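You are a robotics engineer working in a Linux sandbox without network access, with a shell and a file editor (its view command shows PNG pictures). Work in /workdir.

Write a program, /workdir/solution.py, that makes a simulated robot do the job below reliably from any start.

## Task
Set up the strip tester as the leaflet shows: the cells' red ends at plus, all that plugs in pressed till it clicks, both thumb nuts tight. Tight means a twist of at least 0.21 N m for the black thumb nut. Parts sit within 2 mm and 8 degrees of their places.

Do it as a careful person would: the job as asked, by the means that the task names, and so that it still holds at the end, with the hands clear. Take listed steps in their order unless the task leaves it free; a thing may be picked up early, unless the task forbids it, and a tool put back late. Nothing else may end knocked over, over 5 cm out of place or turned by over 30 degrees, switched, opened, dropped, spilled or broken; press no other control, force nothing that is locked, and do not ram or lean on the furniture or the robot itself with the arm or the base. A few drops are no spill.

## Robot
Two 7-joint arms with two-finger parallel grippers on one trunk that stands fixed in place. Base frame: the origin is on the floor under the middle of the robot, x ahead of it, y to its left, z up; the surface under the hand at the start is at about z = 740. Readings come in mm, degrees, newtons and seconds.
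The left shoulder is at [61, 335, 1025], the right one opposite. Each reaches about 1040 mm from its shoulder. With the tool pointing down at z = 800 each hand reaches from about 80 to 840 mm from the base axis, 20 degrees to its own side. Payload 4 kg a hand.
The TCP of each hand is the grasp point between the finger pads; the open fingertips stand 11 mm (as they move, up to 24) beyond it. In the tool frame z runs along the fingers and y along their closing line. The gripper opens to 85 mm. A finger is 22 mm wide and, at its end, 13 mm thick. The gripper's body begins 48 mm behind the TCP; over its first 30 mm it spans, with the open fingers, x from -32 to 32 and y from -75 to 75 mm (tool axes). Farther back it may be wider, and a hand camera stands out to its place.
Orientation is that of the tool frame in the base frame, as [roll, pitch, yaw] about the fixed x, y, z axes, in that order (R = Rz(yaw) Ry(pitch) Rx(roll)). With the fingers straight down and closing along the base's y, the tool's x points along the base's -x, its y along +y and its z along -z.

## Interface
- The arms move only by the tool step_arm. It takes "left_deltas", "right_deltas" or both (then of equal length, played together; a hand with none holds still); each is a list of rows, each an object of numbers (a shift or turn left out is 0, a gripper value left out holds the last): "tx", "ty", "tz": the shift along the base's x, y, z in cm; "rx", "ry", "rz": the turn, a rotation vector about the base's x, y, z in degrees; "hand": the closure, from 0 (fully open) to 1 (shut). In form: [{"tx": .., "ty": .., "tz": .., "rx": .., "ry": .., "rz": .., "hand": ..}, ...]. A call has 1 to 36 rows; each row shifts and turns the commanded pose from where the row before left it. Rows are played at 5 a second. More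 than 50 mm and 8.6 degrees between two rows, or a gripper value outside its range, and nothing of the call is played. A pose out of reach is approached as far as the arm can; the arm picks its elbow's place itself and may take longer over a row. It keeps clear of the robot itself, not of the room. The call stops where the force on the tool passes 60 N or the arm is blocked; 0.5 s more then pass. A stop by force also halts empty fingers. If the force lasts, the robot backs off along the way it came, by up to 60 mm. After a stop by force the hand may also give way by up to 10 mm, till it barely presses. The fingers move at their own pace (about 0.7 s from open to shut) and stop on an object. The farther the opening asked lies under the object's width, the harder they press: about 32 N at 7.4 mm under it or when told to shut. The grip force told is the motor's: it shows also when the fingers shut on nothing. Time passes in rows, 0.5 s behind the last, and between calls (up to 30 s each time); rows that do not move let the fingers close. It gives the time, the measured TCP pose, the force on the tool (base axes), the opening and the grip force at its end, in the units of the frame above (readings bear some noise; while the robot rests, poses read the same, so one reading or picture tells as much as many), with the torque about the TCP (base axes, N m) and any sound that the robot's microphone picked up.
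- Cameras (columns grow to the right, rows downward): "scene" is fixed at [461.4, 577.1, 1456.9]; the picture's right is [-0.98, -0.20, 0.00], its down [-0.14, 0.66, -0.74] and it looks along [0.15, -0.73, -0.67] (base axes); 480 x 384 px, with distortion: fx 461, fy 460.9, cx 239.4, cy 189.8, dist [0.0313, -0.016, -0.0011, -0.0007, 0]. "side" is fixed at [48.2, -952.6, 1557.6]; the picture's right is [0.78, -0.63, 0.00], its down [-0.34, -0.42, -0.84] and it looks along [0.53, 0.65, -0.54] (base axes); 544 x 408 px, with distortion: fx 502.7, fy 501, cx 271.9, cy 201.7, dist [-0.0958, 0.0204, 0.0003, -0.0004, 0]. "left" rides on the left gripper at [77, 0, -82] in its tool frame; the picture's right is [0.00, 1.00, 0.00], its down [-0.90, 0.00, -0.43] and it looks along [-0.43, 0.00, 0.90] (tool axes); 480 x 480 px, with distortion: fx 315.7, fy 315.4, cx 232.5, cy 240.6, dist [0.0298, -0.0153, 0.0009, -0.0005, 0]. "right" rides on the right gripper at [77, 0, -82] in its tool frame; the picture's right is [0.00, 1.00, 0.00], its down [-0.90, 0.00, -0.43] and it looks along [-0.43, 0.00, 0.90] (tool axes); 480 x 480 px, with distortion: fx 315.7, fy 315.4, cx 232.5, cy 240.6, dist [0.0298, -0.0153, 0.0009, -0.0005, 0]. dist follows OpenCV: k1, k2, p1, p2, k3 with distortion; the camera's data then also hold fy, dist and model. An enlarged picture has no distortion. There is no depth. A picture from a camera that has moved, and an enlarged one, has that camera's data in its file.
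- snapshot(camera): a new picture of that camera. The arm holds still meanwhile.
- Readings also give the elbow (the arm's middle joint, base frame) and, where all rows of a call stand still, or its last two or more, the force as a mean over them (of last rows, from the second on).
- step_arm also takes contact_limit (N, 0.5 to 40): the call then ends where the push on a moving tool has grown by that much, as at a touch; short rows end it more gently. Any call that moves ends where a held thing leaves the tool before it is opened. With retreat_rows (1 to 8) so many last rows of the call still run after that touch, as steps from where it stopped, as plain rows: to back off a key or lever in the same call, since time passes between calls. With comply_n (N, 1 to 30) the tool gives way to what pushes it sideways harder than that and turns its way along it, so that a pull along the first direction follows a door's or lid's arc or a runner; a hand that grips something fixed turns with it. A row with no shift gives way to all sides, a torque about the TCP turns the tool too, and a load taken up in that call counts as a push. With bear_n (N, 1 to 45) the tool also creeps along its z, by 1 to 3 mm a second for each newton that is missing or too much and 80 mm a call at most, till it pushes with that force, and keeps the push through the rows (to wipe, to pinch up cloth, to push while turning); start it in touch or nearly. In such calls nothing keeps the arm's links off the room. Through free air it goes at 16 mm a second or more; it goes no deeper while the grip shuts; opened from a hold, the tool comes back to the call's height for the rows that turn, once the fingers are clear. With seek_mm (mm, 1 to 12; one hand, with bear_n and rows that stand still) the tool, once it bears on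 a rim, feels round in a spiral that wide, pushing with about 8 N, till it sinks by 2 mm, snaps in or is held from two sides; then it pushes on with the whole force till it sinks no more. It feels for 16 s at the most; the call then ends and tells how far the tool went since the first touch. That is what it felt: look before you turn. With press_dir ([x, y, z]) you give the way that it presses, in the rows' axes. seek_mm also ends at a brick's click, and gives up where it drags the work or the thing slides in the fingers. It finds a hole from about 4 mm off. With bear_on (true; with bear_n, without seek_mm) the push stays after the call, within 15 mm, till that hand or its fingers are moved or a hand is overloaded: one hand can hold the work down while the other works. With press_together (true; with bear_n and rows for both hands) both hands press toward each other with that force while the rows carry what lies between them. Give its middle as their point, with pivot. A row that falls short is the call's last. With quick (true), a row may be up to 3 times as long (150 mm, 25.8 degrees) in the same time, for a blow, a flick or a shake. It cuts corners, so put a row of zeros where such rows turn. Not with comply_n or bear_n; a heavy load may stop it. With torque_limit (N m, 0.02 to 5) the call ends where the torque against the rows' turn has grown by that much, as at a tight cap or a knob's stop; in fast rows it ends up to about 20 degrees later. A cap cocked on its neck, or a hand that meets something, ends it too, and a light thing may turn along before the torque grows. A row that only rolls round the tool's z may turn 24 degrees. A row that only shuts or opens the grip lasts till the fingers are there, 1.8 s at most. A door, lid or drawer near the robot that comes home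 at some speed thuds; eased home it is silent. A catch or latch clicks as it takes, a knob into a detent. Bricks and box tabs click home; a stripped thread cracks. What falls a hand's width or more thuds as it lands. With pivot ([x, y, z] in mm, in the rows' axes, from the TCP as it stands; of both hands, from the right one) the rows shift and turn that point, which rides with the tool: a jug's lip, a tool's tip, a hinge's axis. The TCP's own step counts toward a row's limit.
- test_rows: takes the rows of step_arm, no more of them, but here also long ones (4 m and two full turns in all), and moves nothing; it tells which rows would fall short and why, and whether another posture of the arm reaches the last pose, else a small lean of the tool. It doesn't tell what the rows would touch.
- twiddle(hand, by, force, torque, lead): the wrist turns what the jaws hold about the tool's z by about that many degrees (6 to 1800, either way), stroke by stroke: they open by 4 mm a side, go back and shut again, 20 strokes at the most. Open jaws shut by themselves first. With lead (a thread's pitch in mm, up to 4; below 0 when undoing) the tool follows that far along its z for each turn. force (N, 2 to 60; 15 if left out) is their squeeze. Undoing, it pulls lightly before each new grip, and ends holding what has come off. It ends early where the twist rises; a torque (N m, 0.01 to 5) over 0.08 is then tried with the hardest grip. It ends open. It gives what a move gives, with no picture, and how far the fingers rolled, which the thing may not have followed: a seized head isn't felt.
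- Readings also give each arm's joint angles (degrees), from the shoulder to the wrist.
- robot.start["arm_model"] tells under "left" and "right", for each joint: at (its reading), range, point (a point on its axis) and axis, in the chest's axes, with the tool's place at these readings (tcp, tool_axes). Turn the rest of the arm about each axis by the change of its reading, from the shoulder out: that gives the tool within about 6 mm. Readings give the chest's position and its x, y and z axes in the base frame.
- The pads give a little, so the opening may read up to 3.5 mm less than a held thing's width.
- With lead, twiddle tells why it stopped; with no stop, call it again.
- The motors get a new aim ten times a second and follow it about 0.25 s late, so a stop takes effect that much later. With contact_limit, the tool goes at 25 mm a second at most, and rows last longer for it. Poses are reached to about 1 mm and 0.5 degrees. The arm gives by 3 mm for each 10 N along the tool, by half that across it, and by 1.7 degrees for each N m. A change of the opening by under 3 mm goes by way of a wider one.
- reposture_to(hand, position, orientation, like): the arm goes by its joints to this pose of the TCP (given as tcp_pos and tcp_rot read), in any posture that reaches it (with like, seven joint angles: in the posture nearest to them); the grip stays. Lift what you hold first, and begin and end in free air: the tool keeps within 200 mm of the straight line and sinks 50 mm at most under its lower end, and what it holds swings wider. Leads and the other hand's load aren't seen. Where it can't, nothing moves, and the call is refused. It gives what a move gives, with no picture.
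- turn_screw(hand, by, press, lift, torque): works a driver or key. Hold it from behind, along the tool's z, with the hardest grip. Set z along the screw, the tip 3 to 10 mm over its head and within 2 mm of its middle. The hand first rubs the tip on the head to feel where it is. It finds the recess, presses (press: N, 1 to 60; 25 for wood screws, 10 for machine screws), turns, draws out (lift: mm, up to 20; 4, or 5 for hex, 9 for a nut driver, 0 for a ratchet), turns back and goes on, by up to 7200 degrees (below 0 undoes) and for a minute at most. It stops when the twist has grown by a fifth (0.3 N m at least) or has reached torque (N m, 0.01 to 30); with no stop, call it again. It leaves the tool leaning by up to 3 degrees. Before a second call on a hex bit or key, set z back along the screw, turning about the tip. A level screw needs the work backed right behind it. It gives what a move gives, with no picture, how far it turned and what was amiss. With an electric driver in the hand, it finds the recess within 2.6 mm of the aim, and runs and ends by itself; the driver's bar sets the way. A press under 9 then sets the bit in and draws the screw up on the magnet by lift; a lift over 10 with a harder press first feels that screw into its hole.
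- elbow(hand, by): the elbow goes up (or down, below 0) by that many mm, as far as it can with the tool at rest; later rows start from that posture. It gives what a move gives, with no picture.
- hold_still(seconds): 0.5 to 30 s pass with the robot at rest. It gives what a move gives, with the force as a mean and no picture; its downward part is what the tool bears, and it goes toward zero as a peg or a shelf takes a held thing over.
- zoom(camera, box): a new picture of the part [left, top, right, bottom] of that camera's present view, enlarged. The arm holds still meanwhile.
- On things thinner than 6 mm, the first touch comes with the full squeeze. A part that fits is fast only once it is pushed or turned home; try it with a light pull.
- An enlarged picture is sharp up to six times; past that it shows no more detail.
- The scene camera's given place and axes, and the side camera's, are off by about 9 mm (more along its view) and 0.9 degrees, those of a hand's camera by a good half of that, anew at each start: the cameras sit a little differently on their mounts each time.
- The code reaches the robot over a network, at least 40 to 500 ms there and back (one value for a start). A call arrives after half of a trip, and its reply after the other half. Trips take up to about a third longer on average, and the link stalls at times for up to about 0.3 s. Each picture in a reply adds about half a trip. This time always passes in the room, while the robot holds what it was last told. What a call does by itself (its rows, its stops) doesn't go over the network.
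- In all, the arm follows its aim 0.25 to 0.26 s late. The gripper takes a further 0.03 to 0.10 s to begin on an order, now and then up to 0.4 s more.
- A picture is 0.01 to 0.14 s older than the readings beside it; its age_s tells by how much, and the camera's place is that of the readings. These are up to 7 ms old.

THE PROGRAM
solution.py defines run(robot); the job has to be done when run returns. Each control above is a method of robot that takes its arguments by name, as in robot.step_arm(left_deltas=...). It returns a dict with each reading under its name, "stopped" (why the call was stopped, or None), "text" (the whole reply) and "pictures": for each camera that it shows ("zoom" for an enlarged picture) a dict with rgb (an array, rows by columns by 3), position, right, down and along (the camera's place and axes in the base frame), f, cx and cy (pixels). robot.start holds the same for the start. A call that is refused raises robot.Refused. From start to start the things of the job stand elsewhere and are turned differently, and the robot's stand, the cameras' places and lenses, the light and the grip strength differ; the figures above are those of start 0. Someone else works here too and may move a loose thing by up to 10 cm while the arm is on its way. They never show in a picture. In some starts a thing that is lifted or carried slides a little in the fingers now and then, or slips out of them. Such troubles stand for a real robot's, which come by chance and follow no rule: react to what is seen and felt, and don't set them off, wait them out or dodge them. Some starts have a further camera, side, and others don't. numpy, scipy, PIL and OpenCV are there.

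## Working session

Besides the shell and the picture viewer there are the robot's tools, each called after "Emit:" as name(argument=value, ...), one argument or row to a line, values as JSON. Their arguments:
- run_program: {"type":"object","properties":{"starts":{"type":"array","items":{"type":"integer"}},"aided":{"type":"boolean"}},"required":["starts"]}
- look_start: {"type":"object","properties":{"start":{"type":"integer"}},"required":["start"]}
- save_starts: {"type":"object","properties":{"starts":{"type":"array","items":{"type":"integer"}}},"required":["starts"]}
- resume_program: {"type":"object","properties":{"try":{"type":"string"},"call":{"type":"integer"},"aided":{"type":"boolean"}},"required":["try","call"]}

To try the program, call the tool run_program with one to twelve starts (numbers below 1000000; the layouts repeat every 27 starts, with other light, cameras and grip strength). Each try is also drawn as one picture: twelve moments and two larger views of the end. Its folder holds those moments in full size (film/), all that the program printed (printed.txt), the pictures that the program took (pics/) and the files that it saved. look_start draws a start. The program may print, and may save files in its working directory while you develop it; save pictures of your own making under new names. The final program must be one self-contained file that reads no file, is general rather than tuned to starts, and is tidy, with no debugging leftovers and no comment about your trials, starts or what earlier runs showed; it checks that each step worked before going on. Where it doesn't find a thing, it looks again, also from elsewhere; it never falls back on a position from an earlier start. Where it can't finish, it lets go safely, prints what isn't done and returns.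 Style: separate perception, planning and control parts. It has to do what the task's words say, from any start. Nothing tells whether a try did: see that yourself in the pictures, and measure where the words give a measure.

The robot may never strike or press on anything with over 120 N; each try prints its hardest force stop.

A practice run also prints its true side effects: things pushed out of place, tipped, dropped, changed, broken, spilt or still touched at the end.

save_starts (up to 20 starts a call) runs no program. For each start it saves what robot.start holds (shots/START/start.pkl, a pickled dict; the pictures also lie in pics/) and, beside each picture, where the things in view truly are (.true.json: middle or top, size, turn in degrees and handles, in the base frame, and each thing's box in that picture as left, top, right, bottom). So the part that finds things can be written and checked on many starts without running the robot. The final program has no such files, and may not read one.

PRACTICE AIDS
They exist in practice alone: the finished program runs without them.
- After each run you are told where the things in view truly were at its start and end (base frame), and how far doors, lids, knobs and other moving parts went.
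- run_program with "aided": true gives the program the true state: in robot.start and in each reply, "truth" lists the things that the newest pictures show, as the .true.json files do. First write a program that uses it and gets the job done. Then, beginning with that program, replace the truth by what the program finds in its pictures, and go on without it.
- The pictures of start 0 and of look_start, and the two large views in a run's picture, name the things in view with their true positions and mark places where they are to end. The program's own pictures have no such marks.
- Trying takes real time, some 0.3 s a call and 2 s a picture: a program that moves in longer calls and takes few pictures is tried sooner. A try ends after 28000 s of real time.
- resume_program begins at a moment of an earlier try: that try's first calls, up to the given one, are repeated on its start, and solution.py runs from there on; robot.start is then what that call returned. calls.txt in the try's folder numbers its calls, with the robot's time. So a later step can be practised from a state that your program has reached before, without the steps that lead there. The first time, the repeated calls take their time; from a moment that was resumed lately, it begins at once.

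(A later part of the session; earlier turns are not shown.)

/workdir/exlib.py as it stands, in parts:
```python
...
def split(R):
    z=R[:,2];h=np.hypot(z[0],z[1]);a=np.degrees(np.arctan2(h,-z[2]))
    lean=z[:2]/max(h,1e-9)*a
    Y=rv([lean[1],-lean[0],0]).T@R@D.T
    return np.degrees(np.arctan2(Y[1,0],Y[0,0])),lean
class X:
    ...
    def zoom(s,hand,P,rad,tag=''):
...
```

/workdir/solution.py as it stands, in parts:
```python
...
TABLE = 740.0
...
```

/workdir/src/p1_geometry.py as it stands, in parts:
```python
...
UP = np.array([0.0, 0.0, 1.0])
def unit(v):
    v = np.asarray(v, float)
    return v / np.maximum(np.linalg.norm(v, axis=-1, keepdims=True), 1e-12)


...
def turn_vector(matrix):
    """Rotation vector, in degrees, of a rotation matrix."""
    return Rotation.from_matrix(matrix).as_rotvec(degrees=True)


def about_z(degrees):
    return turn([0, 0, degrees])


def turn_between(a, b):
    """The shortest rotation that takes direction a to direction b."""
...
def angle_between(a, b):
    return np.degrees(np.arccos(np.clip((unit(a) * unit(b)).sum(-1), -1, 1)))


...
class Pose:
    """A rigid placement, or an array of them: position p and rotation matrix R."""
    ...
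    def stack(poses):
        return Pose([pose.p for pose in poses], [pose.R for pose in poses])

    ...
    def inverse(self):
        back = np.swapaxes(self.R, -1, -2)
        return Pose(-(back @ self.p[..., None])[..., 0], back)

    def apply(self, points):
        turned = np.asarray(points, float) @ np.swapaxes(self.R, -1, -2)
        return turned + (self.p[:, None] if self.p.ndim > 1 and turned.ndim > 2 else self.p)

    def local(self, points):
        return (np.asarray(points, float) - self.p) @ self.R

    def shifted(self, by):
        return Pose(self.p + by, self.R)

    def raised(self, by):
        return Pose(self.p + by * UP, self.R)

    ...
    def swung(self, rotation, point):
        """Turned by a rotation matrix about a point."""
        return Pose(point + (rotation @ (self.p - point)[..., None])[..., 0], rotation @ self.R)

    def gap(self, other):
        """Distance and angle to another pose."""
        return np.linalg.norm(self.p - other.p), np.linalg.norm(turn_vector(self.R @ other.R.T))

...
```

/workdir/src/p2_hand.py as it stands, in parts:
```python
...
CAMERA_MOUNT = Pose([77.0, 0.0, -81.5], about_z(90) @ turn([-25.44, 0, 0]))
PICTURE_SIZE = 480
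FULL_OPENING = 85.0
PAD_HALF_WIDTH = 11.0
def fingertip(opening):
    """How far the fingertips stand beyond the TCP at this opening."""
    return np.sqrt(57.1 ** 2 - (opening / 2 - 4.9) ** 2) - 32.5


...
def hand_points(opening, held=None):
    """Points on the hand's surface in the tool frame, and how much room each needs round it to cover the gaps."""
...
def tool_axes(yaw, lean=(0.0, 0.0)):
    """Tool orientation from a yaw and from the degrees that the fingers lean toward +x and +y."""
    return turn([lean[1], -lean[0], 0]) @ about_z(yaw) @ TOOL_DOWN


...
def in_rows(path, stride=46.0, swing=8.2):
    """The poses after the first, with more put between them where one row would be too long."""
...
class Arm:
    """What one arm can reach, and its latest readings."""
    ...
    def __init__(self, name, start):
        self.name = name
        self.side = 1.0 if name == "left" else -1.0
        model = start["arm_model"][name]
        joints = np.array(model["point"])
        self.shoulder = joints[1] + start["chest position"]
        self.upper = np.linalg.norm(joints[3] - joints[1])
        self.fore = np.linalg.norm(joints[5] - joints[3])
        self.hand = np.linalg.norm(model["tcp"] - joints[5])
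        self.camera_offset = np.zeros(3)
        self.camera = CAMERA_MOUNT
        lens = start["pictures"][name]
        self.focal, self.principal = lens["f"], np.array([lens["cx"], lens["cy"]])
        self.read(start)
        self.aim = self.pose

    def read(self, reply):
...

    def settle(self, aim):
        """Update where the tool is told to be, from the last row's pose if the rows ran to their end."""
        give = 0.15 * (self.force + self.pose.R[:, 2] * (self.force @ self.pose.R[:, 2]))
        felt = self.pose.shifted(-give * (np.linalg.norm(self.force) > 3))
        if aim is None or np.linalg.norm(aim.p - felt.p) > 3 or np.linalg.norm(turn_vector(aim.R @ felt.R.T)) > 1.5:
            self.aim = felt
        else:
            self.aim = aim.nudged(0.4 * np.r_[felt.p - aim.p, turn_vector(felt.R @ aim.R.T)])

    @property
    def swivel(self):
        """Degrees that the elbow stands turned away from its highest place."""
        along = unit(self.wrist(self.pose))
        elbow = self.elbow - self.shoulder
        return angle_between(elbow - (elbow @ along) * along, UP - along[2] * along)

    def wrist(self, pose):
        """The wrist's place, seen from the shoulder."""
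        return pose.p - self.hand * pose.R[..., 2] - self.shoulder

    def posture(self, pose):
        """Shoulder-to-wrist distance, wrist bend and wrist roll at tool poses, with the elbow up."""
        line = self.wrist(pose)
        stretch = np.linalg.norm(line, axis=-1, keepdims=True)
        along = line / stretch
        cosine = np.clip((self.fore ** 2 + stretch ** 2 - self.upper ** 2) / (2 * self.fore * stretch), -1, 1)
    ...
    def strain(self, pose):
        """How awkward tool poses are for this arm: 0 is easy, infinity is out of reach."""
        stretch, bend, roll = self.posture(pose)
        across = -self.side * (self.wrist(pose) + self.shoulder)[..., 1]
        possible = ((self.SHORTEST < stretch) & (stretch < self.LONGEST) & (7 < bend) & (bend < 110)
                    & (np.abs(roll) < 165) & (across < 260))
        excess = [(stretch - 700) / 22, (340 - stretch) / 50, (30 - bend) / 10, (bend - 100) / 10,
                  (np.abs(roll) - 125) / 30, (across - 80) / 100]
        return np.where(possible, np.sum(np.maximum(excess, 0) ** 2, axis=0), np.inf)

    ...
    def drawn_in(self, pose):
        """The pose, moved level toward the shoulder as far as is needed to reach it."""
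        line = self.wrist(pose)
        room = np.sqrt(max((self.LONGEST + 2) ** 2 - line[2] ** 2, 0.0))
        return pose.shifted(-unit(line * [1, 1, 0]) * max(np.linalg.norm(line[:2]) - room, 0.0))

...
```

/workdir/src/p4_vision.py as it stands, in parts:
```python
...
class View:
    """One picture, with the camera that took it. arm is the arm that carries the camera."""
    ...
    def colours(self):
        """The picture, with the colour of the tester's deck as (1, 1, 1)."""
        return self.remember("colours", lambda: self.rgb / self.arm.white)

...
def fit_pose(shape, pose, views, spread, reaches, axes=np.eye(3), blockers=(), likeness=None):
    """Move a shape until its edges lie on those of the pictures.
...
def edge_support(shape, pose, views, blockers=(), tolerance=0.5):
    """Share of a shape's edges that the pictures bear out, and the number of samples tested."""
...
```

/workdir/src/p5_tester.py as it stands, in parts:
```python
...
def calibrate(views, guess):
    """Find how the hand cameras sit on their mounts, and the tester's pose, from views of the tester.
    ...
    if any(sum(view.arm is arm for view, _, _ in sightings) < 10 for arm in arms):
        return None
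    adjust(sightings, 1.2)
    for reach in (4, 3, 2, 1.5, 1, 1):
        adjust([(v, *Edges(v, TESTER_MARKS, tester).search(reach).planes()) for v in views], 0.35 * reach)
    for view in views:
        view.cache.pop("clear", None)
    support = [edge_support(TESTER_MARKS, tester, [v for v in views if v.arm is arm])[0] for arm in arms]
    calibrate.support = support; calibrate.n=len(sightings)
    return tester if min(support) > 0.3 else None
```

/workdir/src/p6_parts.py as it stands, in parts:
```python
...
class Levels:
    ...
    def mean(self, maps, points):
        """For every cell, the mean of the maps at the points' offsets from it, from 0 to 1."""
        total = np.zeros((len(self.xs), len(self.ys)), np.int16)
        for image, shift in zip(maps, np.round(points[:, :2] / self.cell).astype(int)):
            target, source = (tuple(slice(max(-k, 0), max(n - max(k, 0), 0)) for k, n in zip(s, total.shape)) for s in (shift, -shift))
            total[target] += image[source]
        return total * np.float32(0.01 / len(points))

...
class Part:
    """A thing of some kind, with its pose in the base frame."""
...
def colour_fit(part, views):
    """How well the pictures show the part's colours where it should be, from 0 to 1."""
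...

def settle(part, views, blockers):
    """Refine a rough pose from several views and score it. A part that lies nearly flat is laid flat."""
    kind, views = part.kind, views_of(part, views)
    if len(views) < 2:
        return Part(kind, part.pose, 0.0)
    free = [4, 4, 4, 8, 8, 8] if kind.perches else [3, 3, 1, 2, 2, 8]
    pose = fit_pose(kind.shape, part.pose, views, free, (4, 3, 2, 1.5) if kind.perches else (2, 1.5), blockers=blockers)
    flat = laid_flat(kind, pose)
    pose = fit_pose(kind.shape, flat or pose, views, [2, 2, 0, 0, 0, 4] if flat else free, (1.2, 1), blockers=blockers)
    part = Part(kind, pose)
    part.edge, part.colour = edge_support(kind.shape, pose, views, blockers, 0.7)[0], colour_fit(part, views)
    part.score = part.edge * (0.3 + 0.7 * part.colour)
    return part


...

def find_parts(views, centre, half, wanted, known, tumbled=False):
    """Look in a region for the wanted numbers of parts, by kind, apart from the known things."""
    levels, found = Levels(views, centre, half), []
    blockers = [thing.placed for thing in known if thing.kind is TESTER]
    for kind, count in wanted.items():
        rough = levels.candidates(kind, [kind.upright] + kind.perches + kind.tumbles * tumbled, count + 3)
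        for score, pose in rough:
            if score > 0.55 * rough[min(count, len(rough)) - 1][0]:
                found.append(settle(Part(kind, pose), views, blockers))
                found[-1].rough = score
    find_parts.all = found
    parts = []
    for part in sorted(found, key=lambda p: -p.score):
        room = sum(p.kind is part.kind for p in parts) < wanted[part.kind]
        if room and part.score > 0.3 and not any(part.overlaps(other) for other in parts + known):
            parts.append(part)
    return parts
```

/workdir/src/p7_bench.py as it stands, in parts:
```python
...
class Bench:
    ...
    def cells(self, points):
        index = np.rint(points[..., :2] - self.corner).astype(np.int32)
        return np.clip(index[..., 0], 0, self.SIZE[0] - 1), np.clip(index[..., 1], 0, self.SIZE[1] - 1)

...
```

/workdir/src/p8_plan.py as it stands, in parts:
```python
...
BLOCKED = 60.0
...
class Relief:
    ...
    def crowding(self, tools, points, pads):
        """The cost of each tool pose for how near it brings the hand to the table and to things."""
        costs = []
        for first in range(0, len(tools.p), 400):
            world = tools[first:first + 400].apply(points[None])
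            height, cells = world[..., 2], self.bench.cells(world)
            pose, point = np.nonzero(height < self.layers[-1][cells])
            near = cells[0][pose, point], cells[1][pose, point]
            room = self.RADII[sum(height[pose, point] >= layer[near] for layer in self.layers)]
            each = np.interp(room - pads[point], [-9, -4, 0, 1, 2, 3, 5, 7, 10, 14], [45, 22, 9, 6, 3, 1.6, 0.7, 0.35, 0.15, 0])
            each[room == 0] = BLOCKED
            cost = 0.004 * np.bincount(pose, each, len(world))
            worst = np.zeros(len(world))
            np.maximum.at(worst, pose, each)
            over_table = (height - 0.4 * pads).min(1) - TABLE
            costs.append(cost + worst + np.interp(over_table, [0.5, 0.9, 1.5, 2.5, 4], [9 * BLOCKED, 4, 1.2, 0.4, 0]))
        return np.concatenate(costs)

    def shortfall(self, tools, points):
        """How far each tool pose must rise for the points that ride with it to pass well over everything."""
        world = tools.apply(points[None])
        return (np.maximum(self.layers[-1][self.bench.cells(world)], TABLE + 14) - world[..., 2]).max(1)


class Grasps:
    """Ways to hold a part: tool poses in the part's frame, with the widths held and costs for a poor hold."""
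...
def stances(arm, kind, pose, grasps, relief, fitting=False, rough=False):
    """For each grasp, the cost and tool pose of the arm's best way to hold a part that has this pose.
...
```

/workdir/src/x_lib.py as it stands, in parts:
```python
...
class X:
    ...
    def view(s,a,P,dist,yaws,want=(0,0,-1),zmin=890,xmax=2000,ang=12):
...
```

```bash
cd /workdir; cat dev.py build.py t_det.py t_cal2.py src/x_lib.py src/x_e1.py; cat tester.json; ls runs | tail -20; ls cal
```

```text
import pickle,json,glob,time,os
for _p in os.environ.get('PARTS','p0_head p1_geometry p2_hand p3_kit p4_vision p5_tester p6_parts p7_bench p8_plan').split(): exec(compile(open(f'src/{_p}.py').read(),f'src/{_p}.py','exec'))
from montage import montage
np.set_printoptions(suppress=True,precision=2,linewidth=170)
TESTERS={int(k):v for k,v in json.load(open('tester.json')).items()}
def load_survey(d):
    s=int(d.split('start')[-1].strip('/'))%27;st=pickle.load(open(f'shots/{s}/start.pkl','rb'));arms={n:Arm(n,st) for n in('left','right')}
    L=pickle.load(open(d+'/log.pkl','rb'));V=[]
    for l in L:
        v=View(l['pic'],arms[l['hand']]);v.tag=l['tag'];v.l=l;v.opening=l.get('w',85);v.reading=Pose(l['p'],l['R']);V.append(v)
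    return s,st,arms,V
def overlay(v,items,z=1,gamma=.75,crop=None):
    im=cv2.resize((255*(v.rgb[:,:,::-1]/255.)**gamma).astype('u1'),None,fx=z,fy=z,interpolation=cv2.INTER_CUBIC).copy()
    for sh,pose in items:
        e=Edges(v,sh,pose).search(1);m=e.matched(.5)
        for u,k in zip(e.pixels,m): cv2.circle(im,(int((u[0]+.5)*z*16-8),int((u[1]+.5)*z*16-8)),12,(0,255,255) if k else (255,0,255),-1,cv2.LINE_AA,4)
    return im

def ortho(v,z,x0,x1,y0,y1,cell=1.,img=None):
    g=level_grid(np.arange(x1,x0,-cell),np.arange(y1,y0,-cell),z);px=v.project(g)
    o=v.sample(v.rgb if img is None else img,px);return o*(v.sample(v.clear,px,cv2.INTER_NEAREST)>0)[...,None]
def grid_on(o,x0,x1,y0,y1,cell=1.,step=50):
    o=np.ascontiguousarray(o)
    for x in range(int(x0//step+1)*step,int(x1),step): r=int((x1-x)/cell);o[r,::4]=(0,255,255);cv2.putText(o,str(x),(2,r-2),0,.45,(0,255,255),1)
    for y in range(int(y0//step+1)*step,int(y1),step): c=int((y1-y)/cell);o[::4,c]=(0,255,255);cv2.putText(o,str(y),(c+2,12),0,.45,(0,255,255),1)
    return o
def fit_dims(make,x0,pose,views,spread,reaches=(3,2,1.5,1,.7,.5),pspread=(5,5,0,0,0,5),blockers=()):
    """make(x)->Shape with fixed topology; numeric dims fit through edge offsets"""
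    x=np.array(x0,float);spread=np.array(spread,float)
    for reach in reaches:
        sh=make(x);pose=fit_pose(sh,pose,views,pspread,(reach,),blockers=blockers)
        E=[Edges(v,sh,pose,blockers).search(reach) for v in views]
        r=np.concatenate([(e.offset/e.scale)[e.found] for e in E]);J=[]
        for k in range(len(x)):
            s2=make(x+.02*np.eye(len(x))[k]);col=[]
            for e in E:
                P=e.local[e.found]
                if len(s2.points)==len(sh.points):
                    i=np.array([np.argmin(abs(sh.points-p).sum(1)) for p in P],int);Q=s2.points[i]
                else: Q=P
                col.append(((e.view.project(pose.apply(Q))-e.pixels[e.found])*e.across[e.found]).sum(1)/e.scale[e.found]/.02)
            J.append(np.concatenate(col))
        for k in range(6):
            if pspread[k]: J.append(np.concatenate([((e.view.project(pose.nudged(.02*np.eye(6)[k]).apply(e.local[e.found]))-e.pixels[e.found])*e.across[e.found]).sum(1)/e.scale[e.found]/.02 for e in E]))
        J=np.array(J).T;sp=np.r_[spread,[p for p in pspread if p]];d=np.zeros(len(sp))
        for _ in range(5):
            w=1/(1+((r-J@d)/(.4*reach))**2)**2
            d=np.linalg.solve(J.T@(J*w[:,None])+np.diag(sp**-2.),J.T@(w*r))
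        x+=d[:len(x)];st=np.zeros(6);st[np.array(pspread)>0]=d[len(x):];pose=pose.nudged(st)
    return x,pose,np.median(abs(r))
def crop(v,items,P,rad,out=300):
    u=v.project(np.array(P,float));r=rad*v.scale(np.array(P,float));z=out/2/r
    im=cv2.warpAffine((255*(v.rgb[:,:,::-1]/255.)**.75).astype('u1'),np.array([[z,0,out/2-z*u[0]],[0,z,out/2-z*u[1]]]),(out,out),flags=cv2.INTER_CUBIC)
    for sh,pose in items:
        e=Edges(v,sh,pose).search(1);m=e.matched(.5)
        for q,k in zip((e.pixels-u)*z+out/2,m): cv2.circle(im,(int(q[0]*16),int(q[1]*16)),14,(0,255,255) if k else (255,0,255),-1,cv2.LINE_AA,4)
    return im
import sys
def build(parts,out='solution.py'):
    open(out,'w').write('\n\n'.join(open(p if '/' in p else f'src/{p}.py').read().rstrip('\n')+'\n' for p in parts))
if __name__=='__main__': build(sys.argv[1:])
exec(open('dev.py').read())
import sys
from truths import load
NAMES={'probe block':'brown probe block','end stop':'white end stop','sample strip':'sample strip','spacer sleeve':'spacer sleeve','press plate':'clear press plate','thumb nut':'black thumb nut','cell':'teal round cell'}
KINDS={}
for st in LEAFLET:
    for k,_ in st:KINDS[k]=KINDS.get(k,0)+1
if __name__=='__main__':
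  for k in sys.argv[1:]:
    s,T,arms,V=pickle.load(open(f'cal/{k}.pkl','rb'));V=[v for v in V if v.tag=='survey'];white_balance(V,T);t0=time.time()
    W={**KINDS,**{h:1 for h in HOLDERS}}
    P=find_parts(V,T.apply([-30,0,0]),SEARCH_HALF,KINDS,[Part(TESTER,T)]);P+=find_parts(V,T.apply([-170,0,0]),(110,290),{h:1 for h in HOLDERS},P+[Part(TESTER,T)]);print('layout',s,len(P),round(time.time()-t0),end=': ')
    pickle.dump([(p.kind.name,p.pose.p,p.pose.R) for p in P],open(f'cal/parts{k}.pkl','wb'))
    for kind,n in W.items():
        tr=[t for t in load(s) if t['name']==NAMES.get(kind.name)];ps=[p for p in P if p.kind is kind]
        rest=[p for p in find_parts.all if p.kind is kind and not any(p.overlaps(q) for q in P)]
        o=f'{kind.name[-6:]} {min([p.score for p in ps]+[9]):.2f}'+(f'/{max(p.score for p in rest):.2f}' if rest else '')
        if len(ps)<n and kind not in HOLDERS:o+=' MISSING'
        if kind in HOLDERS:o+=str([T.local(p.centre)[:2].round().astype(int).tolist() for p in ps])
        if kind is STRIP:o+=f' h{ps[0].pose.heading:.0f}/'+str(tr[0]['yaw'])
        for p in ps:
            if tr:
                t=min(tr,key=lambda t:np.linalg.norm(p.centre-t['centre']));e=p.centre-t['centre']
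                dy=(p.pose.heading-t['yaw']+(90 if kind is BLOCK else 0)+90)%180-90 if kind not in(NUT,SLEEVE) else 0
                if np.linalg.norm(e)>1.6 or abs(dy)>2.5:o+=f' ERR{e.round(1)}{dy:.0f}(e{p.edge:.2f},c{p.colour:.2f},t{p.pose.tilt:.0f}/{t["tilt"]})'
        if kind in HOLDERS or kind is STRIP or 'ERR' in o or 'MISS' in o:print(o,end='; ')
    print(flush=True)
exec(open('dev.py').read())
import sys
for d in sys.argv[1:]:
    s,st,arms,V=load_survey(d);t0=time.time()
    g=Pose([TESTERS[s][0]+3,TESTERS[s][1]-3,774],about_z(2))
    T=calibrate([v for v in V if v.tag!='scout'],g)
    print(s,T.p-[*TESTERS[s],774],round(T.heading,3),np.array(calibrate.support),calibrate.n,round(time.time()-t0,1),[(CAMERA_MOUNT.inverse()@a.camera).p for a in arms.values()],flush=True)
    for v in V: v.cache={}
    pickle.dump((s,T,arms,V),open(f'cal/{s}.pkl','wb'))
import pickle,time
np.set_printoptions(suppress=True,precision=1,linewidth=200)
class X:
    def __init__(s,robot):
        s.r=robot;s.log=[];s.f=open('log.txt','w')
        st=dict(robot.start)
        if 'arm_model' not in st: st['arm_model']=ARM_MODEL
        s.L,s.R=s.arms=[Arm(n,st) for n in('left','right')];s.last=robot.start
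        s.grip={a:a.opening for a in s.arms}
    def p(s,*a): print(*a,file=s.f,flush=True)
    def call(s,name,**kw):
        r=getattr(s.r,name)(**kw)
        if 'left_tcp_pos' in r:
            for a in s.arms:a.read(r)
            s.last=r
        return r
    def show(s,a,tag=''):
        r=s.last;y,l=yaw_and_lean(a.pose.R)
        s.p(tag,'t',r['t'],a.name[0],a.pose.p,round(y,1),l,'F',a.force,'T',[round(float(t),2) for t in a.torque],'w',a.opening,a.squeeze,(r['stopped'] or '').replace('the force on the tool changed by as much as was asked; the commanded pose now lies on the row\'s line, as far along as the tool got','TOUCH'),[l for l in r['text'].split('\n') if not l.startswith(('left_','right_','chest','t:','truth','stopped','left joints','right joints'))])
    def play(s,a,poses,opening=None,tag=None,**kw):
        rows=[dict(zip(('tx','ty','tz','rx','ry','rz'),map(float,[*(q.p-p.p)/10,*turn_vector(q.R@p.R.T)]))) for p,q in zip([a.pose]+poses,poses)]
        if opening is not None: rows[0]['hand']=float(np.clip(1-opening/85,0,1))
        for k in range(0,len(rows),36):
            r=s.call('step_arm',**{a.name+'_deltas':rows[k:k+36]},**kw)
            if r['stopped']:break
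        if tag is not None or r['stopped']: s.show(a,tag)
        return r
    def go(s,a,goal,opening=None,tag=None,**kw):
        path,_=a.glide(a.pose,goal,a.joints[6]);path=[a.drawn_in(p) for p in path]
        return s.play(a,path+path[-1:],opening,tag,**kw)
    def over(s,a,goal,opening=None,tag=None,z=880):
        path=[];p=a.pose;roll=a.joints[6]
        for w in(Pose([*p.p[:2],max(z,p.p[2])],p.R),Pose([*goal.p[:2],max(z,goal.p[2])],goal.R),goal):
            seg,roll=a.glide(p,w,roll);path+=[a.drawn_in(q) for q in seg];p=w
        r=s.play(a,path+path[-1:],opening,tag);s.p('   err',a.pose.p-goal.p,turn_vector(a.pose.R@goal.R.T),a.joints);return r
    def line(s,a,d,step=10,still=0,**kw):
        d=np.array(d,float);n=int(np.linalg.norm(d)/step-1e-6)+1
        return s.play(a,[a.pose.shifted(d*min(k,n)/n) for k in range(1,n+1+still)],**kw)
    def hand(s,a,opening,tag='hand'): return s.play(a,[a.pose],opening,tag)
    def shot(s,a,tag,P=None,rad=40):
        box=[0,0,480,480]
        if P is not None:
            q=(a.pose@a.camera).local(P);u=q[:2]/q[2]*315.5+[232.5,240.6];r=np.clip(315*rad/q[2],30,240);u=np.clip(u,r,480-r)
            box=[int(u[0]-r),int(u[1]-r),int(u[0]-r)+int(2*r),int(u[1]-r)+int(2*r)]
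        z=s.r.zoom(camera=a.name,box=box);pic=z['pictures']['zoom']
        s.log.append(dict(tag=tag,hand=a.name,p=a.pose.p,R=a.pose.R,w=a.opening,pic=pic,truth=z.get('truth'),other=[(b.pose.p,b.pose.R,b.opening) for b in s.arms if b is not a][0]))
        return View(pic,a)
    def view(s,a,P,dist,yaws,want=(0,0,-1),zmin=890,xmax=2000,ang=12):
        best=[]
        for yaw in yaws:
            for lean in [(0,0)]+[(c*np.cos(b),c*np.sin(b)) for c in(12,24,36) for b in np.radians(np.arange(0,360,30))]:
                R=tool_axes(yaw,lean);d=R@[-np.sin(np.radians(ang)),0,np.cos(np.radians(ang))]
                g=Pose(P-d*dist-R@CAMERA_MOUNT.p,R)
                if g.p[2]<zmin or g.p[0]>xmax: continue
                best.append((a.strain(g)+(angle_between(d,want)/15)**2+abs(a.posture(g)[2]-a.joints[6])/120,len(best),g))
        c,_,g=min(best)
        if np.isfinite(c): s.go(a,g);return True
    def park(s,a): s.over(a,Pose([380,a.side*470,1000],tool_axes(a.side*70)))
    def save(s): pickle.dump(s.log,open('log.pkl','wb'))
    def pick(s,a,xy,yaw,width,tipz,extra=12,tag=''):
        z=tipz+fingertip(width)
        s.over(a,Pose([*xy,z+35],tool_axes(yaw)),width+extra)
        s.go(a,Pose([*xy,z],tool_axes(yaw)),tag='down '+tag,contact_limit=5)
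        s.hand(a,0,'shut');s.at=a.pose.p.copy()
        s.line(a,[0,0,70],35,still=1,tag='lift');s.shot(a,'held '+tag,a.pose.apply([0,0,20]),45)
        return z
    def put(s,a,p,yaw,up,width,seek=4,bear=15,tag='',extra=8):
        p=np.array(p,float)
        s.over(a,Pose(p+[0,0,up],tool_axes(yaw)),z=900)
        s.go(a,Pose(p+[0,0,up],tool_axes(yaw)),tag='above '+tag)
        s.shot(a,'above '+tag,a.pose.apply([0,0,25]),50)
        s.line(a,[0,0,-up-3],4,tag=f'touch (want {p})',contact_limit=4)
        if seek: s.play(a,[a.pose]*3,tag='seek',bear_n=bear,seek_mm=seek)
        s.shot(a,'in '+tag,a.pose.apply([0,0,25]),50)
        if extra:
            s.hand(a,width+extra,'open');s.line(a,[0,0,45],25,still=1);z=s.shot(a,'after '+tag,p-[0,0,20],50)
    def truth(s,a,name,P):
        s.view(a,np.array([*P,750.]),260,[a.side*k for k in(0,45,90,135,180)]);s.shot(a,'find '+name)
        t=min([t for t in s.log[-1]['truth'] if name in t['name']],key=lambda t:np.hypot(*(np.array(t['centre'][:2])-P)));s.p(t);return t
    def blob(s,a,P,f,z=765):
        P=np.array([*P,z],float)
        for k in range(2):
            s.view(a,P,190,[a.side*k for k in(0,45,90,135,180)],ang=0,zmin=850);v=s.shot(a,'blob',P,45)
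            xs,ys=P[0]+np.arange(-30,30,.25),P[1]+np.arange(-30,30,.25)
            r,g,b=np.moveaxis(v.sample(v.rgb,v.project(level_grid(xs,ys,z))).astype('f4'),2,0)
            c=max(cv2.findContours(cv2.morphologyEx(f(r,g,b).astype('u1'),cv2.MORPH_CLOSE,np.ones((9,9))),cv2.RETR_EXTERNAL,cv2.CHAIN_APPROX_NONE)[0],key=cv2.contourArea)
            (j,i),(w,h),ang=cv2.minAreaRect(c);B=cv2.boxPoints(((j,i),(w,h),ang));e=max([B[1]-B[0],B[2]-B[1]],key=np.linalg.norm)
            P=np.array([xs[0]+i/4,ys[0]+j/4,z]);yaw=np.degrees(np.arctan2(e[0],e[1]));s.p('blob',P,yaw,w/4,h/4)
        return P[:2],yaw
def run(robot):
    x=X(robot);L,R=x.arms;T=Pose([625,10,774])
    e=[-1.1,.1,-8.6,-.13,.22,-.55];R.camera=CAMERA_MOUNT@Pose(e[:3],turn(e[3:]))
    try: body(x,L,R,T)
    finally: x.save()
def side(x,L,R):
    x.over(R,Pose([450,-50,960],tool_axes(-90)))
    P=R.pose.apply([0,0,25]);Rr=tool_axes(90,(0,-75));g=Pose(P-Rr[:,2]*230-Rr@CAMERA_MOUNT.p,Rr)
    x.go(L,g);x.shot(L,'side',P,35)
    x.go(R,Pose([450,-50,960],tool_axes(-180)));x.shot(L,'side',P,35)
    x.go(L,Pose([380,470,1000],tool_axes(70)))
def body(x,L,R,T):
    N=np.array([659,-94,822.])
    def spin(a,n=1,still=2,**kw):
        p=R.pose;x.play(R,[Pose(N+about_z(a*min(k,n)/n)@(p.p-N),about_z(a*min(k,n)/n)@p.R) for k in range(1,n+1+still)],**kw)
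        x.p('spin',a,round(yaw_and_lean(R.pose.R)[0],1),[round(float(t),3) for t in R.torque],R.force,x.last['stopped'],[l for l in x.last['text'].split('\n') if 'heard' in l or 'mean' in l][-1:])
    x.go(R,Pose([659,-94,842],tool_axes(-60)),38);x.hand(R,0)
    for k in range(6): spin(3)
    spin(30,4)
    spin(-90,12,0,torque_limit=.15)
    spin(0)
    for k in range(22):
        spin(-3)
        if 'crack' in x.last['text']:break
    x.hand(R,40);x.line(R,[0,0,50],25)
    t=x.truth(R,'cell',(620,-185))
    z=x.pick(R,t['centre'][:2],t['yaw']-360,14,742,10,'cell');x.put(R,[581,10+40,z+37],-90,24,14,tag='cell',extra=0,seek=0)
    for j in range(10):
        x.line(R,[0,0,-1.5],still=1,tag='push')
        if R.force[2]>25:break
    x.shot(R,'cell in',R.pose.apply([0,0,20]),50);x.hand(R,22);x.line(R,[0,0,50],25);x.shot(R,'cell after',np.array([581,50,785]),50)
    for name,P,f,w,tip,sock in(('relay',(413,-112),lambda r,g,b:(b>1.2*g)&(b>1.3*r),28,760,-47),('fuse',(533,-125),lambda r,g,b:(r>1.5*b)&(g>1.3*b),22,757,-14),('red',(457,-275),lambda r,g,b:(r>1.5*g)&(r>1.5*b),20,752,-117)):
        P,yaw=x.blob(R,P,f)
        if name=='red': yaw=0
        yaw=(yaw+90)%180-180
        z=x.pick(R,P,yaw,w,tip,8,name);side(x,L,R);x.put(R,[581,10+sock,z+35],-90,16,w,tag=name,extra=0,seek=0)
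        for j in range(10):
            x.line(R,[0,0,-1.5],still=1,tag='push')
            if R.force[2]>10:break
        x.hand(R,w+8);x.line(R,[0,0,50],25,tag='up');x.shot(R,'after',np.array([581,10+sock,795]),50)
{"0": [775, -90], "1": [725, 110], "2": [725, -40], "3": [625, -40], "4": [625, 10], "5": [625, 10], "6": [475, -140], "7": [625, 60], "8": [675, -40], "9": [625, 60], "10": [725, -40], "11": [725, -90], "12": [625, -40], "13": [675, 10], "14": [725, 110], "15": [725, 110], "16": [625, -90], "17": [725, 110], "18": [625, 110], "19": [725, 110], "20": [675, 10], "21": [725, 10], "22": [675, -40], "23": [675, -40], "24": [575, 60], "25": [675, -40], "26": [675, 60]}007_start6
008_start4
009_start4
010_start4
011_start4
012_start4
013_start33
013_start38
014_start27
014_start28
014_start29
014_start30
014_start31
014_start32
014_start34
014_start35
014_start36
014_start37
014_start38
014_start39
0.pkl
1.pkl
10.pkl
11.pkl
12.pkl
2.pkl
3.pkl
4.pkl
5.pkl
6.pkl
7.pkl
8.pkl
9.pkl
cloud0.npy
cloud1.npy
cloud10.npy
cloud11.npy
cloud12.npy
cloud2.npy
cloud3.npy
cloud4.npy
cloud5.npy
cloud6.npy
cloud7.npy
cloud8.npy
cloud9.npy
parts0.pkl
parts1.pkl
parts10.pkl
parts11.pkl
parts12.pkl
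parts2.pkl
parts3.pkl
parts4.pkl
parts5.pkl
parts6.pkl
parts7.pkl
parts8.pkl
parts9.pkl
```

View /workdir/start0/pics/000_scene.png

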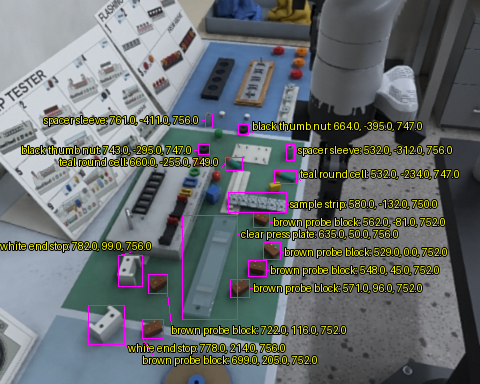

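```bash
cd /workdir; cp -r src src_old2; python3 - <<'EOF'
import re
def sub(f,a,b,n=1):
    s=open(f).read();assert s.count(a)>=1,(f,a);open(f,'w').write(s.replace(a,b) if n==0 else s.replace(a,b,n))
# ---- hand
sub('src/p2_hand.py','(stretch < self.LONGEST) &','(stretch < self.LONGEST + 3) &')
sub('src/p2_hand.py','''        self.read(start)
        self.aim = self.pose
''','''        self.white = None
        self.home = Pose([380, self.side * 470, 1030], tool_axes(self.side * 70))
        self.read(start)
        self.aim = self.pose
''')
s=open('src/p2_hand.py').read()
s+='''
    def legs(self, corners):
        """The ways from where the tool is to each corner in turn, kept within reach."""
        legs, start, roll = [], self.aim, self.joints[6]
        for corner in corners:
            poses, roll = self.glide(start, corner, roll)
            legs.append([start, *map(self.drawn_in, poses)])
            start = legs[-1][-1]
        return legs
'''
open('src/p2_hand.py','w').write(s)
# ---- tester
sub('src/p5_tester.py','''    calibrate.support = support; calibrate.n=len(sightings)
    return tester if min(support) > 0.3 else None''','''    return tester if min(support) > 0.55 else None''')
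# ---- parts
sub('src/p6_parts.py','''    pose = fit_pose(kind.shape, flat or pose, views, [2, 2, 0, 0, 0, 4] if flat else free, (1.2, 1), blockers=blockers)
    part = Part(kind, pose)
    part.edge, part.colour = edge_support(kind.shape, pose, views, blockers, 0.7)[0], colour_fit(part, views)
    part.score = part.edge * (0.3 + 0.7 * part.colour)
    return part
''','''    return refit(Part(kind, flat or pose), views, blockers, [2, 2, 0, 0, 0, 4] if flat else free, (1.2, 1))
''')
sub('src/p6_parts.py','''def settle(part, views, blockers):''','''def refit(part, views, blockers, spread, reaches, axes=np.eye(3)):
    """The part as the views show it near its supposed pose, scored by its edges and colours."""
    shape = part.kind.shape
    part = Part(part.kind, fit_pose(shape, part.pose, views, spread, reaches, axes, blockers))
    part.score = edge_support(shape, part.pose, views, blockers, 0.7)[0] * (0.3 + 0.7 * colour_fit(part, views))
    return part


def settle(part, views, blockers):''')
sub('src/p6_parts.py','''                found[-1].rough = score
    find_parts.all = found
''','')
sub('src/p6_parts.py','''def find_parts(views, centre, half, wanted, known, tumbled=False):
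    """Look in a region for the wanted numbers of parts, by kind, apart from the known things."""''','''def squared(kind, held):
    """A part's pose in the tool's frame, as it becomes when the pads square and centre the part."""
    alike = held @ kind.turns
    pinch = max(kind.pinches, key=lambda pinch: np.abs(alike.R[:, 1, pinch.axis]).max())
    pose = alike[np.abs(alike.R[:, 1, pinch.axis]).argmax()]
    axis, middle = pose.R[:, pinch.axis], pose.apply((pinch.low + pinch.high) / 2)
    return pose.swung(turn_between(axis, [0, np.sign(axis[1]), 0]), middle).shifted([0, -middle[1], 0])


def seen_in_hand(kind, view, guesses):
    """The held part, with its pose in the tool's frame, from a view and guesses of that pose."""
    tool = view.tool
    fits = [refit(Part(kind, tool @ guess), [view], (), [1, 0.3, 0.6, 0.5, 2, 0.5], (1.5, 1, 0.7), tool.R) for guess in guesses]
    best = max(fits, key=lambda part: part.score)
    return Part(kind, tool.inverse() @ best.pose, best.score)


def find_parts(views, centre, half, wanted, known, tumbled=False):
    """Look in a region for the wanted numbers of parts, by kind, apart from the known things."""''')
# ---- plan
sub('src/p8_plan.py','''    def shortfall(self, tools, points):
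        """How far each tool pose must rise for the points that ride with it to pass well over everything."""
        world = tools.apply(points[None])
        return (np.maximum(self.layers[-1][self.bench.cells(world)], TABLE + 14) - world[..., 2]).max(1)
''','''    def shortfall(self, tools, points, margin=20):
        """How far tool poses must rise for the points that ride with them to pass everything by a margin."""
        world = tools.apply(points[None] if tools.p.ndim > 1 else points)
        layer = self.layers[np.searchsorted(self.RADII, margin)]
        return (np.maximum(layer[self.bench.cells(world)], TABLE + 0.7 * margin) - world[..., 2]).max(-1)
''')
EOF
cat > src/p8b_route.py <<'EOF'
def next_places(step, done, tester):
    """The kind to fit next within a step of the leaflet, and the places that are open to it.

    A row of blocks grows outward from one slot, so that no block has to go between two others.
    """
    open_ = [k for k in range(len(step)) if k not in done]
    kind = step[open_[0]][0]
    if kind is BLOCK and done:
        open_ = [k for k in open_ if k - 1 in done or k + 1 in done]
    elif kind is BLOCK:
        open_ = [min(open_, key=lambda k: abs(tester.apply(step[k][1].p)[1]))]
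    return kind, {k: tester @ step[k][1] for k in open_ if step[k][0] is kind}


def way_out(tool):
    """The direction, as nearly straight up as can be, in which open fingers come off a part."""
    return unit(UP - tool.R[2, 1] * tool.R[:, 1])


def roomy_opening(relief, tool, width):
    """The opening that leaves the fingers most room on both sides, toward the part and toward its neighbours."""
    width = round(width)
    return min((width + extra for extra in (6, 9, 13, 18)), key=lambda opening: 8 / (opening - width)
               + relief.crowding(tool[None], *hand_points(opening, width))[0])


def bulk(openings, held=None):
    """Sparse points in the tool's frame on the hand, at these openings, and on what it holds; and their pads."""
    points, pads = hand_points(4 * int(max(openings) / 4 + 1), 4 * int(min(openings) / 4))
    keep = (pads > 0) & (np.arange(len(pads)) % 2 == 0) | (np.arange(len(pads)) % 5 == 0)
    cargo = held.pose.apply(held.kind.shape.points[::4]) if held else np.zeros((0, 3))
    return np.vstack([points[keep], cargo]), np.r_[pads[keep], np.zeros(len(cargo))]


def route(relief, arm, goal, points, pads):
    """Rows of poses that take the hand and its load through free air to a goal, slowly where room is short."""
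    def cost(legs):
        poses = Pose.stack([pose for leg in legs for pose in in_rows(leg, 16)])
        tight = np.clip(relief.shortfall(poses, points) / 20, 0, 2)
        return (0.1 * len(tight) + 0.5 * tight.sum() + np.minimum(arm.strain(poses), 8).max()
                + relief.crowding(poses[tight > 0], points, pads + 5).sum())

    top = max(arm.aim.p[2], goal.p[2])
    detours = [[Pose([end.p[0] - pull, end.p[1], top + lift], end.R) for end in (arm.aim, goal)]
               for lift in (0, 20, 45, 80, 140) for pull in (0, 50, 110, 180)]
    rows = []
    for leg in min((arm.legs([*corners, goal]) for corners in [[], *detours]), key=cost):
        if max(leg[0].gap(leg[-1])) > 0.5 or not rows:
            tight = relief.shortfall(Pose.stack(leg), points) > 0
            for k in range(len(leg) - 1):
                rows += in_rows(leg[k:k + 2], 16, 4.2) if tight[k:k + 2].any() else in_rows(leg[k:k + 2])
            rows.append(leg[-1])
    return rows


def hover(relief, arm, tool, points):
    """A pose in free air from which the camera sees what lies between the fingers at a tool pose."""
    pose = arm.drawn_in(tool.shifted(25 * UP - 60 * tool.R[:, 2]))
    return arm.drawn_in(pose.raised(np.clip(relief.shortfall(pose, points, 10), 0, 40)))


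@functools.lru_cache(maxsize=None)
def attitudes():
    """Tool orientations all round, upright and leaning."""
    leans = [(0, 0)] + [(lean * np.cos(a), lean * np.sin(a)) for lean in (12, 24, 36) for a in np.arange(12) * np.pi / 6]
    return np.array([tool_axes(yaw, lean) for yaw in range(-180, 180, 20) for lean in leans])


def vantages(arm, target, sight, distance):
    """Tool poses from which the camera sees a target at a distance, with costs for strain and for missing a line of sight."""
    R = attitudes()
    lines = R @ [-0.26, 0, 0.966]
    poses = Pose(target - distance * lines - R @ CAMERA_MOUNT.p, R)
    return poses, arm.strain(poses) + (angle_between(lines, sight) / 15) ** 2 + np.abs(arm.posture(poses)[2] - arm.joints[6]) / 120


def vantage(relief, arm, target, sight, distance):
    """The best free pose for looking at a target along a line of sight, and its cost."""
    poses, costs = vantages(arm, target, sight, distance)
    costs = costs + np.where(relief.shortfall(poses, bulk([FULL_OPENING])[0]) > -5, np.inf, 0)
    return poses[costs.argmin()], costs.min()


def survey_stations(arm, tester):
    """Tool poses for two rows of views, three each, that cover the arm's half of the table from well above it."""
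    def station(x, y, yaw, lean):
        R = tool_axes(arm.side * yaw, (lean, 0))
        return Pose(tester.apply([x, arm.side * y, 306]) - R @ CAMERA_MOUNT.p, R)

    return [station(-225, y, 25, 0) for y in (270, 160, 50)], [station(10, y, 165, 20) for y in (50, 160, 270)]


def tester_station(arm, tester):
    """The tool pose for a close view of the tester."""
    for lean in range(0, 40, 4):
        R = tool_axes(arm.side * 90, (lean, 0))
        pose = Pose(tester.apply([0, -10, 0]) - R @ (CAMERA_MOUNT.p + [-72, 0, 229]), R)
        if arm.strain(pose) < 1:
            break
    return pose


def scout_stations(arm, tester):
    """Two tool poses side by side, clear of the leaflets, that show the leaflets and what lies at their feet."""
    poses, costs = vantages(arm, tester.apply([150, arm.side * 270, 0]), [0.5, 0, -0.87], 420)
    beside = poses.shifted(50 * poses.R[:, :, 1])
    safe = (poses.p[:, 2] > TABLE + 210) & (np.maximum(poses.p[:, 0], beside.p[:, 0]) < tester.p[0] + 20)
    best = np.where(safe, costs + arm.strain(beside), np.inf).argmin()
    return poses[best], beside[best]


def holding_stance(relief, arm, held, width, goal, fitting):
    """The cost and tool pose for bringing a part, as it is held, to a goal."""
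    costs, tools = stances(arm, held.kind, goal, Grasps(held.pose.inverse()[None], [width], [0]), relief, fitting)
    return costs[0], tools[0]


def pressing_stance(relief, arms, part):
    """The arm and tool pose with which shut fingertips best rest on top of a fitted part."""
    top, poses = part.kind.shape.corners[:, 2].max(), []
    for yaw, lean in itertools.product(range(0, 360, 30), range(-40, 41, 10)):
        R = about_z(yaw) @ tool_axes(0, (lean, 0))
        edge = [-np.sign(lean * R[2, 0] * lean) * (PAD_HALF_WIDTH - 1), 0, fingertip(0)]
        poses.append(Pose(top * UP - R @ edge, R))
    presses = Grasps(Pose.stack(poses), np.zeros(len(poses)), np.zeros(len(poses)))
    options = [(arm, *stances(arm, part.kind, part.pose, presses, relief)) for arm in arms]
    arm, costs, tools = min(options, key=lambda option: option[1].min())
    return (arm, tools[costs.argmin()]) if costs.min() < BLOCKED else (None, None)


def nut_stroke(relief, arms, nut, busy):
    """The arm and the tool poses of the best clockwise stroke about a thumb nut's axis, or (None, None)."""
    step, options = 8, []
    ring = Pose.stack([nut @ Pose(R=about_z(-angle)) for angle in range(0, 360, step)])
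    points, pads = hand_points(38, 28)
    for arm, lean in itertools.product(arms, (0, -12, 12, -22, 22, -32, 32, -42, 42)):
        R = tool_axes(0, (lean, 0))
        corners = np.array([[x, 0, fingertip(28)] for x in (-PAD_HALF_WIDTH, PAD_HALF_WIDTH)]) @ R.T
        drop = -4.5 - corners[:, 2].min()
        tools = ring @ Pose((R[:, 2] * (drop - 3) / R[2, 2]) + 3 * UP, R)
        costs = arm.strain(tools) + relief.crowding(tools, points[::3], pads[::3] + 2)
        for first, count in itertools.product(range(len(costs)), range(4, 32)):
            index = (first + np.arange(count)) % len(costs)
            cost = costs[index].max() + 0.3 * costs[index].mean() + 40 / count + abs(lean) / 60 + 0.3 * (arm is not busy)
            options.append((cost, arm, tools, index))
    cost, arm, tools, index = min(options, key=lambda option: option[0])
    return (arm, [tools[k] for k in index]) if cost < BLOCKED else (None, None)
EOF
cat > src/p9_rig.py <<'EOF'
# ======================================================================================
# Control: motions and pictures
# ======================================================================================

class Trouble(Exception):
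    """Something that keeps the job from going on."""


class Rig:
    """Sends motions to the robot, takes pictures, and keeps the readings and the sounds heard."""

    def __init__(self, robot):
        self.robot = robot
        self.arms = [Arm(name, robot.start) for name in ("left", "right")]
        self.sounds = []

    def call(self, control, **arguments):
        reply = getattr(self.robot, control)(**arguments)
        for arm in self.arms:
            arm.read(reply)
        for line in reply["text"].splitlines():
            if line.startswith("heard:"):
                self.sounds += [sound.strip() for sound in line[6:].split(",")]
        return reply

    def heard(self, sound):
        """Whether that sound came since it was last asked for."""
        came = sound in self.sounds
        self.sounds = [other for other in self.sounds if other != sound]
        return came

    def follow(self, arm, poses, opening=None, **options):
        """Move through the poses, one row each. Gives why the motion was stopped, or None."""
        rows = [dict(zip(("tx", "ty", "tz", "rx", "ry", "rz"), map(float, [*(b.p - a.p) / 10, *turn_vector(b.R @ a.R.T)])))
                for a, b in zip([arm.aim, *poses], poses)]
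        if opening is not None:
            rows[0]["hand"] = float(np.clip(1 - opening / FULL_OPENING, 0, 1))
        for first in range(0, len(rows), 36):
            stopped = self.call("step_arm", **{f"{arm.name}_deltas": rows[first:first + 36]}, **options)["stopped"]
            if stopped:
                break
        arm.settle(None if stopped or "bear_n" in options else poses[-1])
        return stopped

    def glide(self, arm, goal, opening=None):
        """Move straight to a goal, high over the table."""
        if self.follow(arm, in_rows(arm.legs([goal])[0]) + [arm.drawn_in(goal)], opening):
            raise Trouble(f"the {arm.name} arm was stopped on its way")

    def slide(self, arm, goal, stride, **options):
        """Move a short way along a straight line, by so many millimetres a row."""
        return self.follow(arm, [arm.drawn_in(pose) for pose in in_rows([arm.aim, goal], stride, 4)], **options)

    def align(self, arm, goal, tolerance=0.5, reach=25.0):
        """Correct the tool's pose until what lies within reach of it is off by no more than the tolerance."""
        for _ in range(4):
            distance, angle = arm.pose.gap(goal)
            if distance + np.radians(angle) * reach < tolerance:
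                break
            arm.aim = arm.pose
            if self.slide(arm, goal, 5, contact_limit=6):
                break

    def grip(self, arm, opening):
        self.follow(arm, [arm.aim], opening)

    def seek(self, arm, force, width):
        """Feel round for a hole below what the hand holds, and push it in."""
        self.follow(arm, [arm.aim] * 3, bear_n=force, seek_mm=width, press_dir=[0, 0, -1])

    def unload(self, arm):
        """Let the tool go where the force on it leads, until it barely presses."""
        for _ in range(3):
            if np.linalg.norm(arm.force) < 3.5:
                break
            self.follow(arm, [arm.aim.shifted(0.8 * arm.give)])

    def raise_elbow(self, arm):
        if arm.swivel > 25:
            self.call("elbow", hand=arm.name, by=200)
            arm.settle(None)

    def picture(self, arm, centre=None, radius=None):
        """A picture by a hand's camera: the whole view, or enlarged to a radius about a point."""
        corner, size = np.zeros(2), PICTURE_SIZE
        if centre is not None:
            seen = (arm.pose @ arm.camera).local(centre)
            size = int(np.clip(2 * arm.focal * radius / max(seen[2], 1.0), 80, PICTURE_SIZE))
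            corner = np.clip(seen[:2] / max(seen[2], 1.0) * arm.focal + arm.principal - size / 2, 0, PICTURE_SIZE - size)
        left, top = map(int, corner)
        return View(self.robot.zoom(camera=arm.name, box=[left, top, left + size, top + size])["pictures"]["zoom"], arm)

    def room_views(self):
        """New pictures by all the cameras."""
        return [View(self.robot.snapshot(camera=name)["pictures"][name]) for name in self.robot.start["pictures"]]
EOF
python3 - <<'EOF'
def sub(f,a,b):
    s=open(f).read();assert s.count(a)==1,(f,a);open(f,'w').write(s.replace(a,b))
sub('/workdir/src/p2_hand.py','''    def settle(self, aim):
        """Update where the tool is told to be, from the last row's pose if the rows ran to their end."""
        give = 0.15 * (self.force + self.pose.R[:, 2] * (self.force @ self.pose.R[:, 2]))
        felt = self.pose.shifted(-give * (np.linalg.norm(self.force) > 3))
''','''    @property
    def give(self):
        """How far the force on the tool has pushed it from where it is told to be."""
        return 0.15 * (self.force + self.pose.R[:, 2] * (self.force @ self.pose.R[:, 2]))

    def settle(self, aim):
        """Update where the tool is told to be, from the last row's pose if the rows ran to their end."""
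        felt = self.pose.shifted(-self.give * (np.linalg.norm(self.force) > 3))
''')
sub('/workdir/src/p8_plan.py','''        costs = []
        for first in range(0, len(tools.p), 400):''','''        costs = [np.zeros(0)]
        for first in range(0, len(tools.p), 400):''')
EOF
```

```text
(no output)
```

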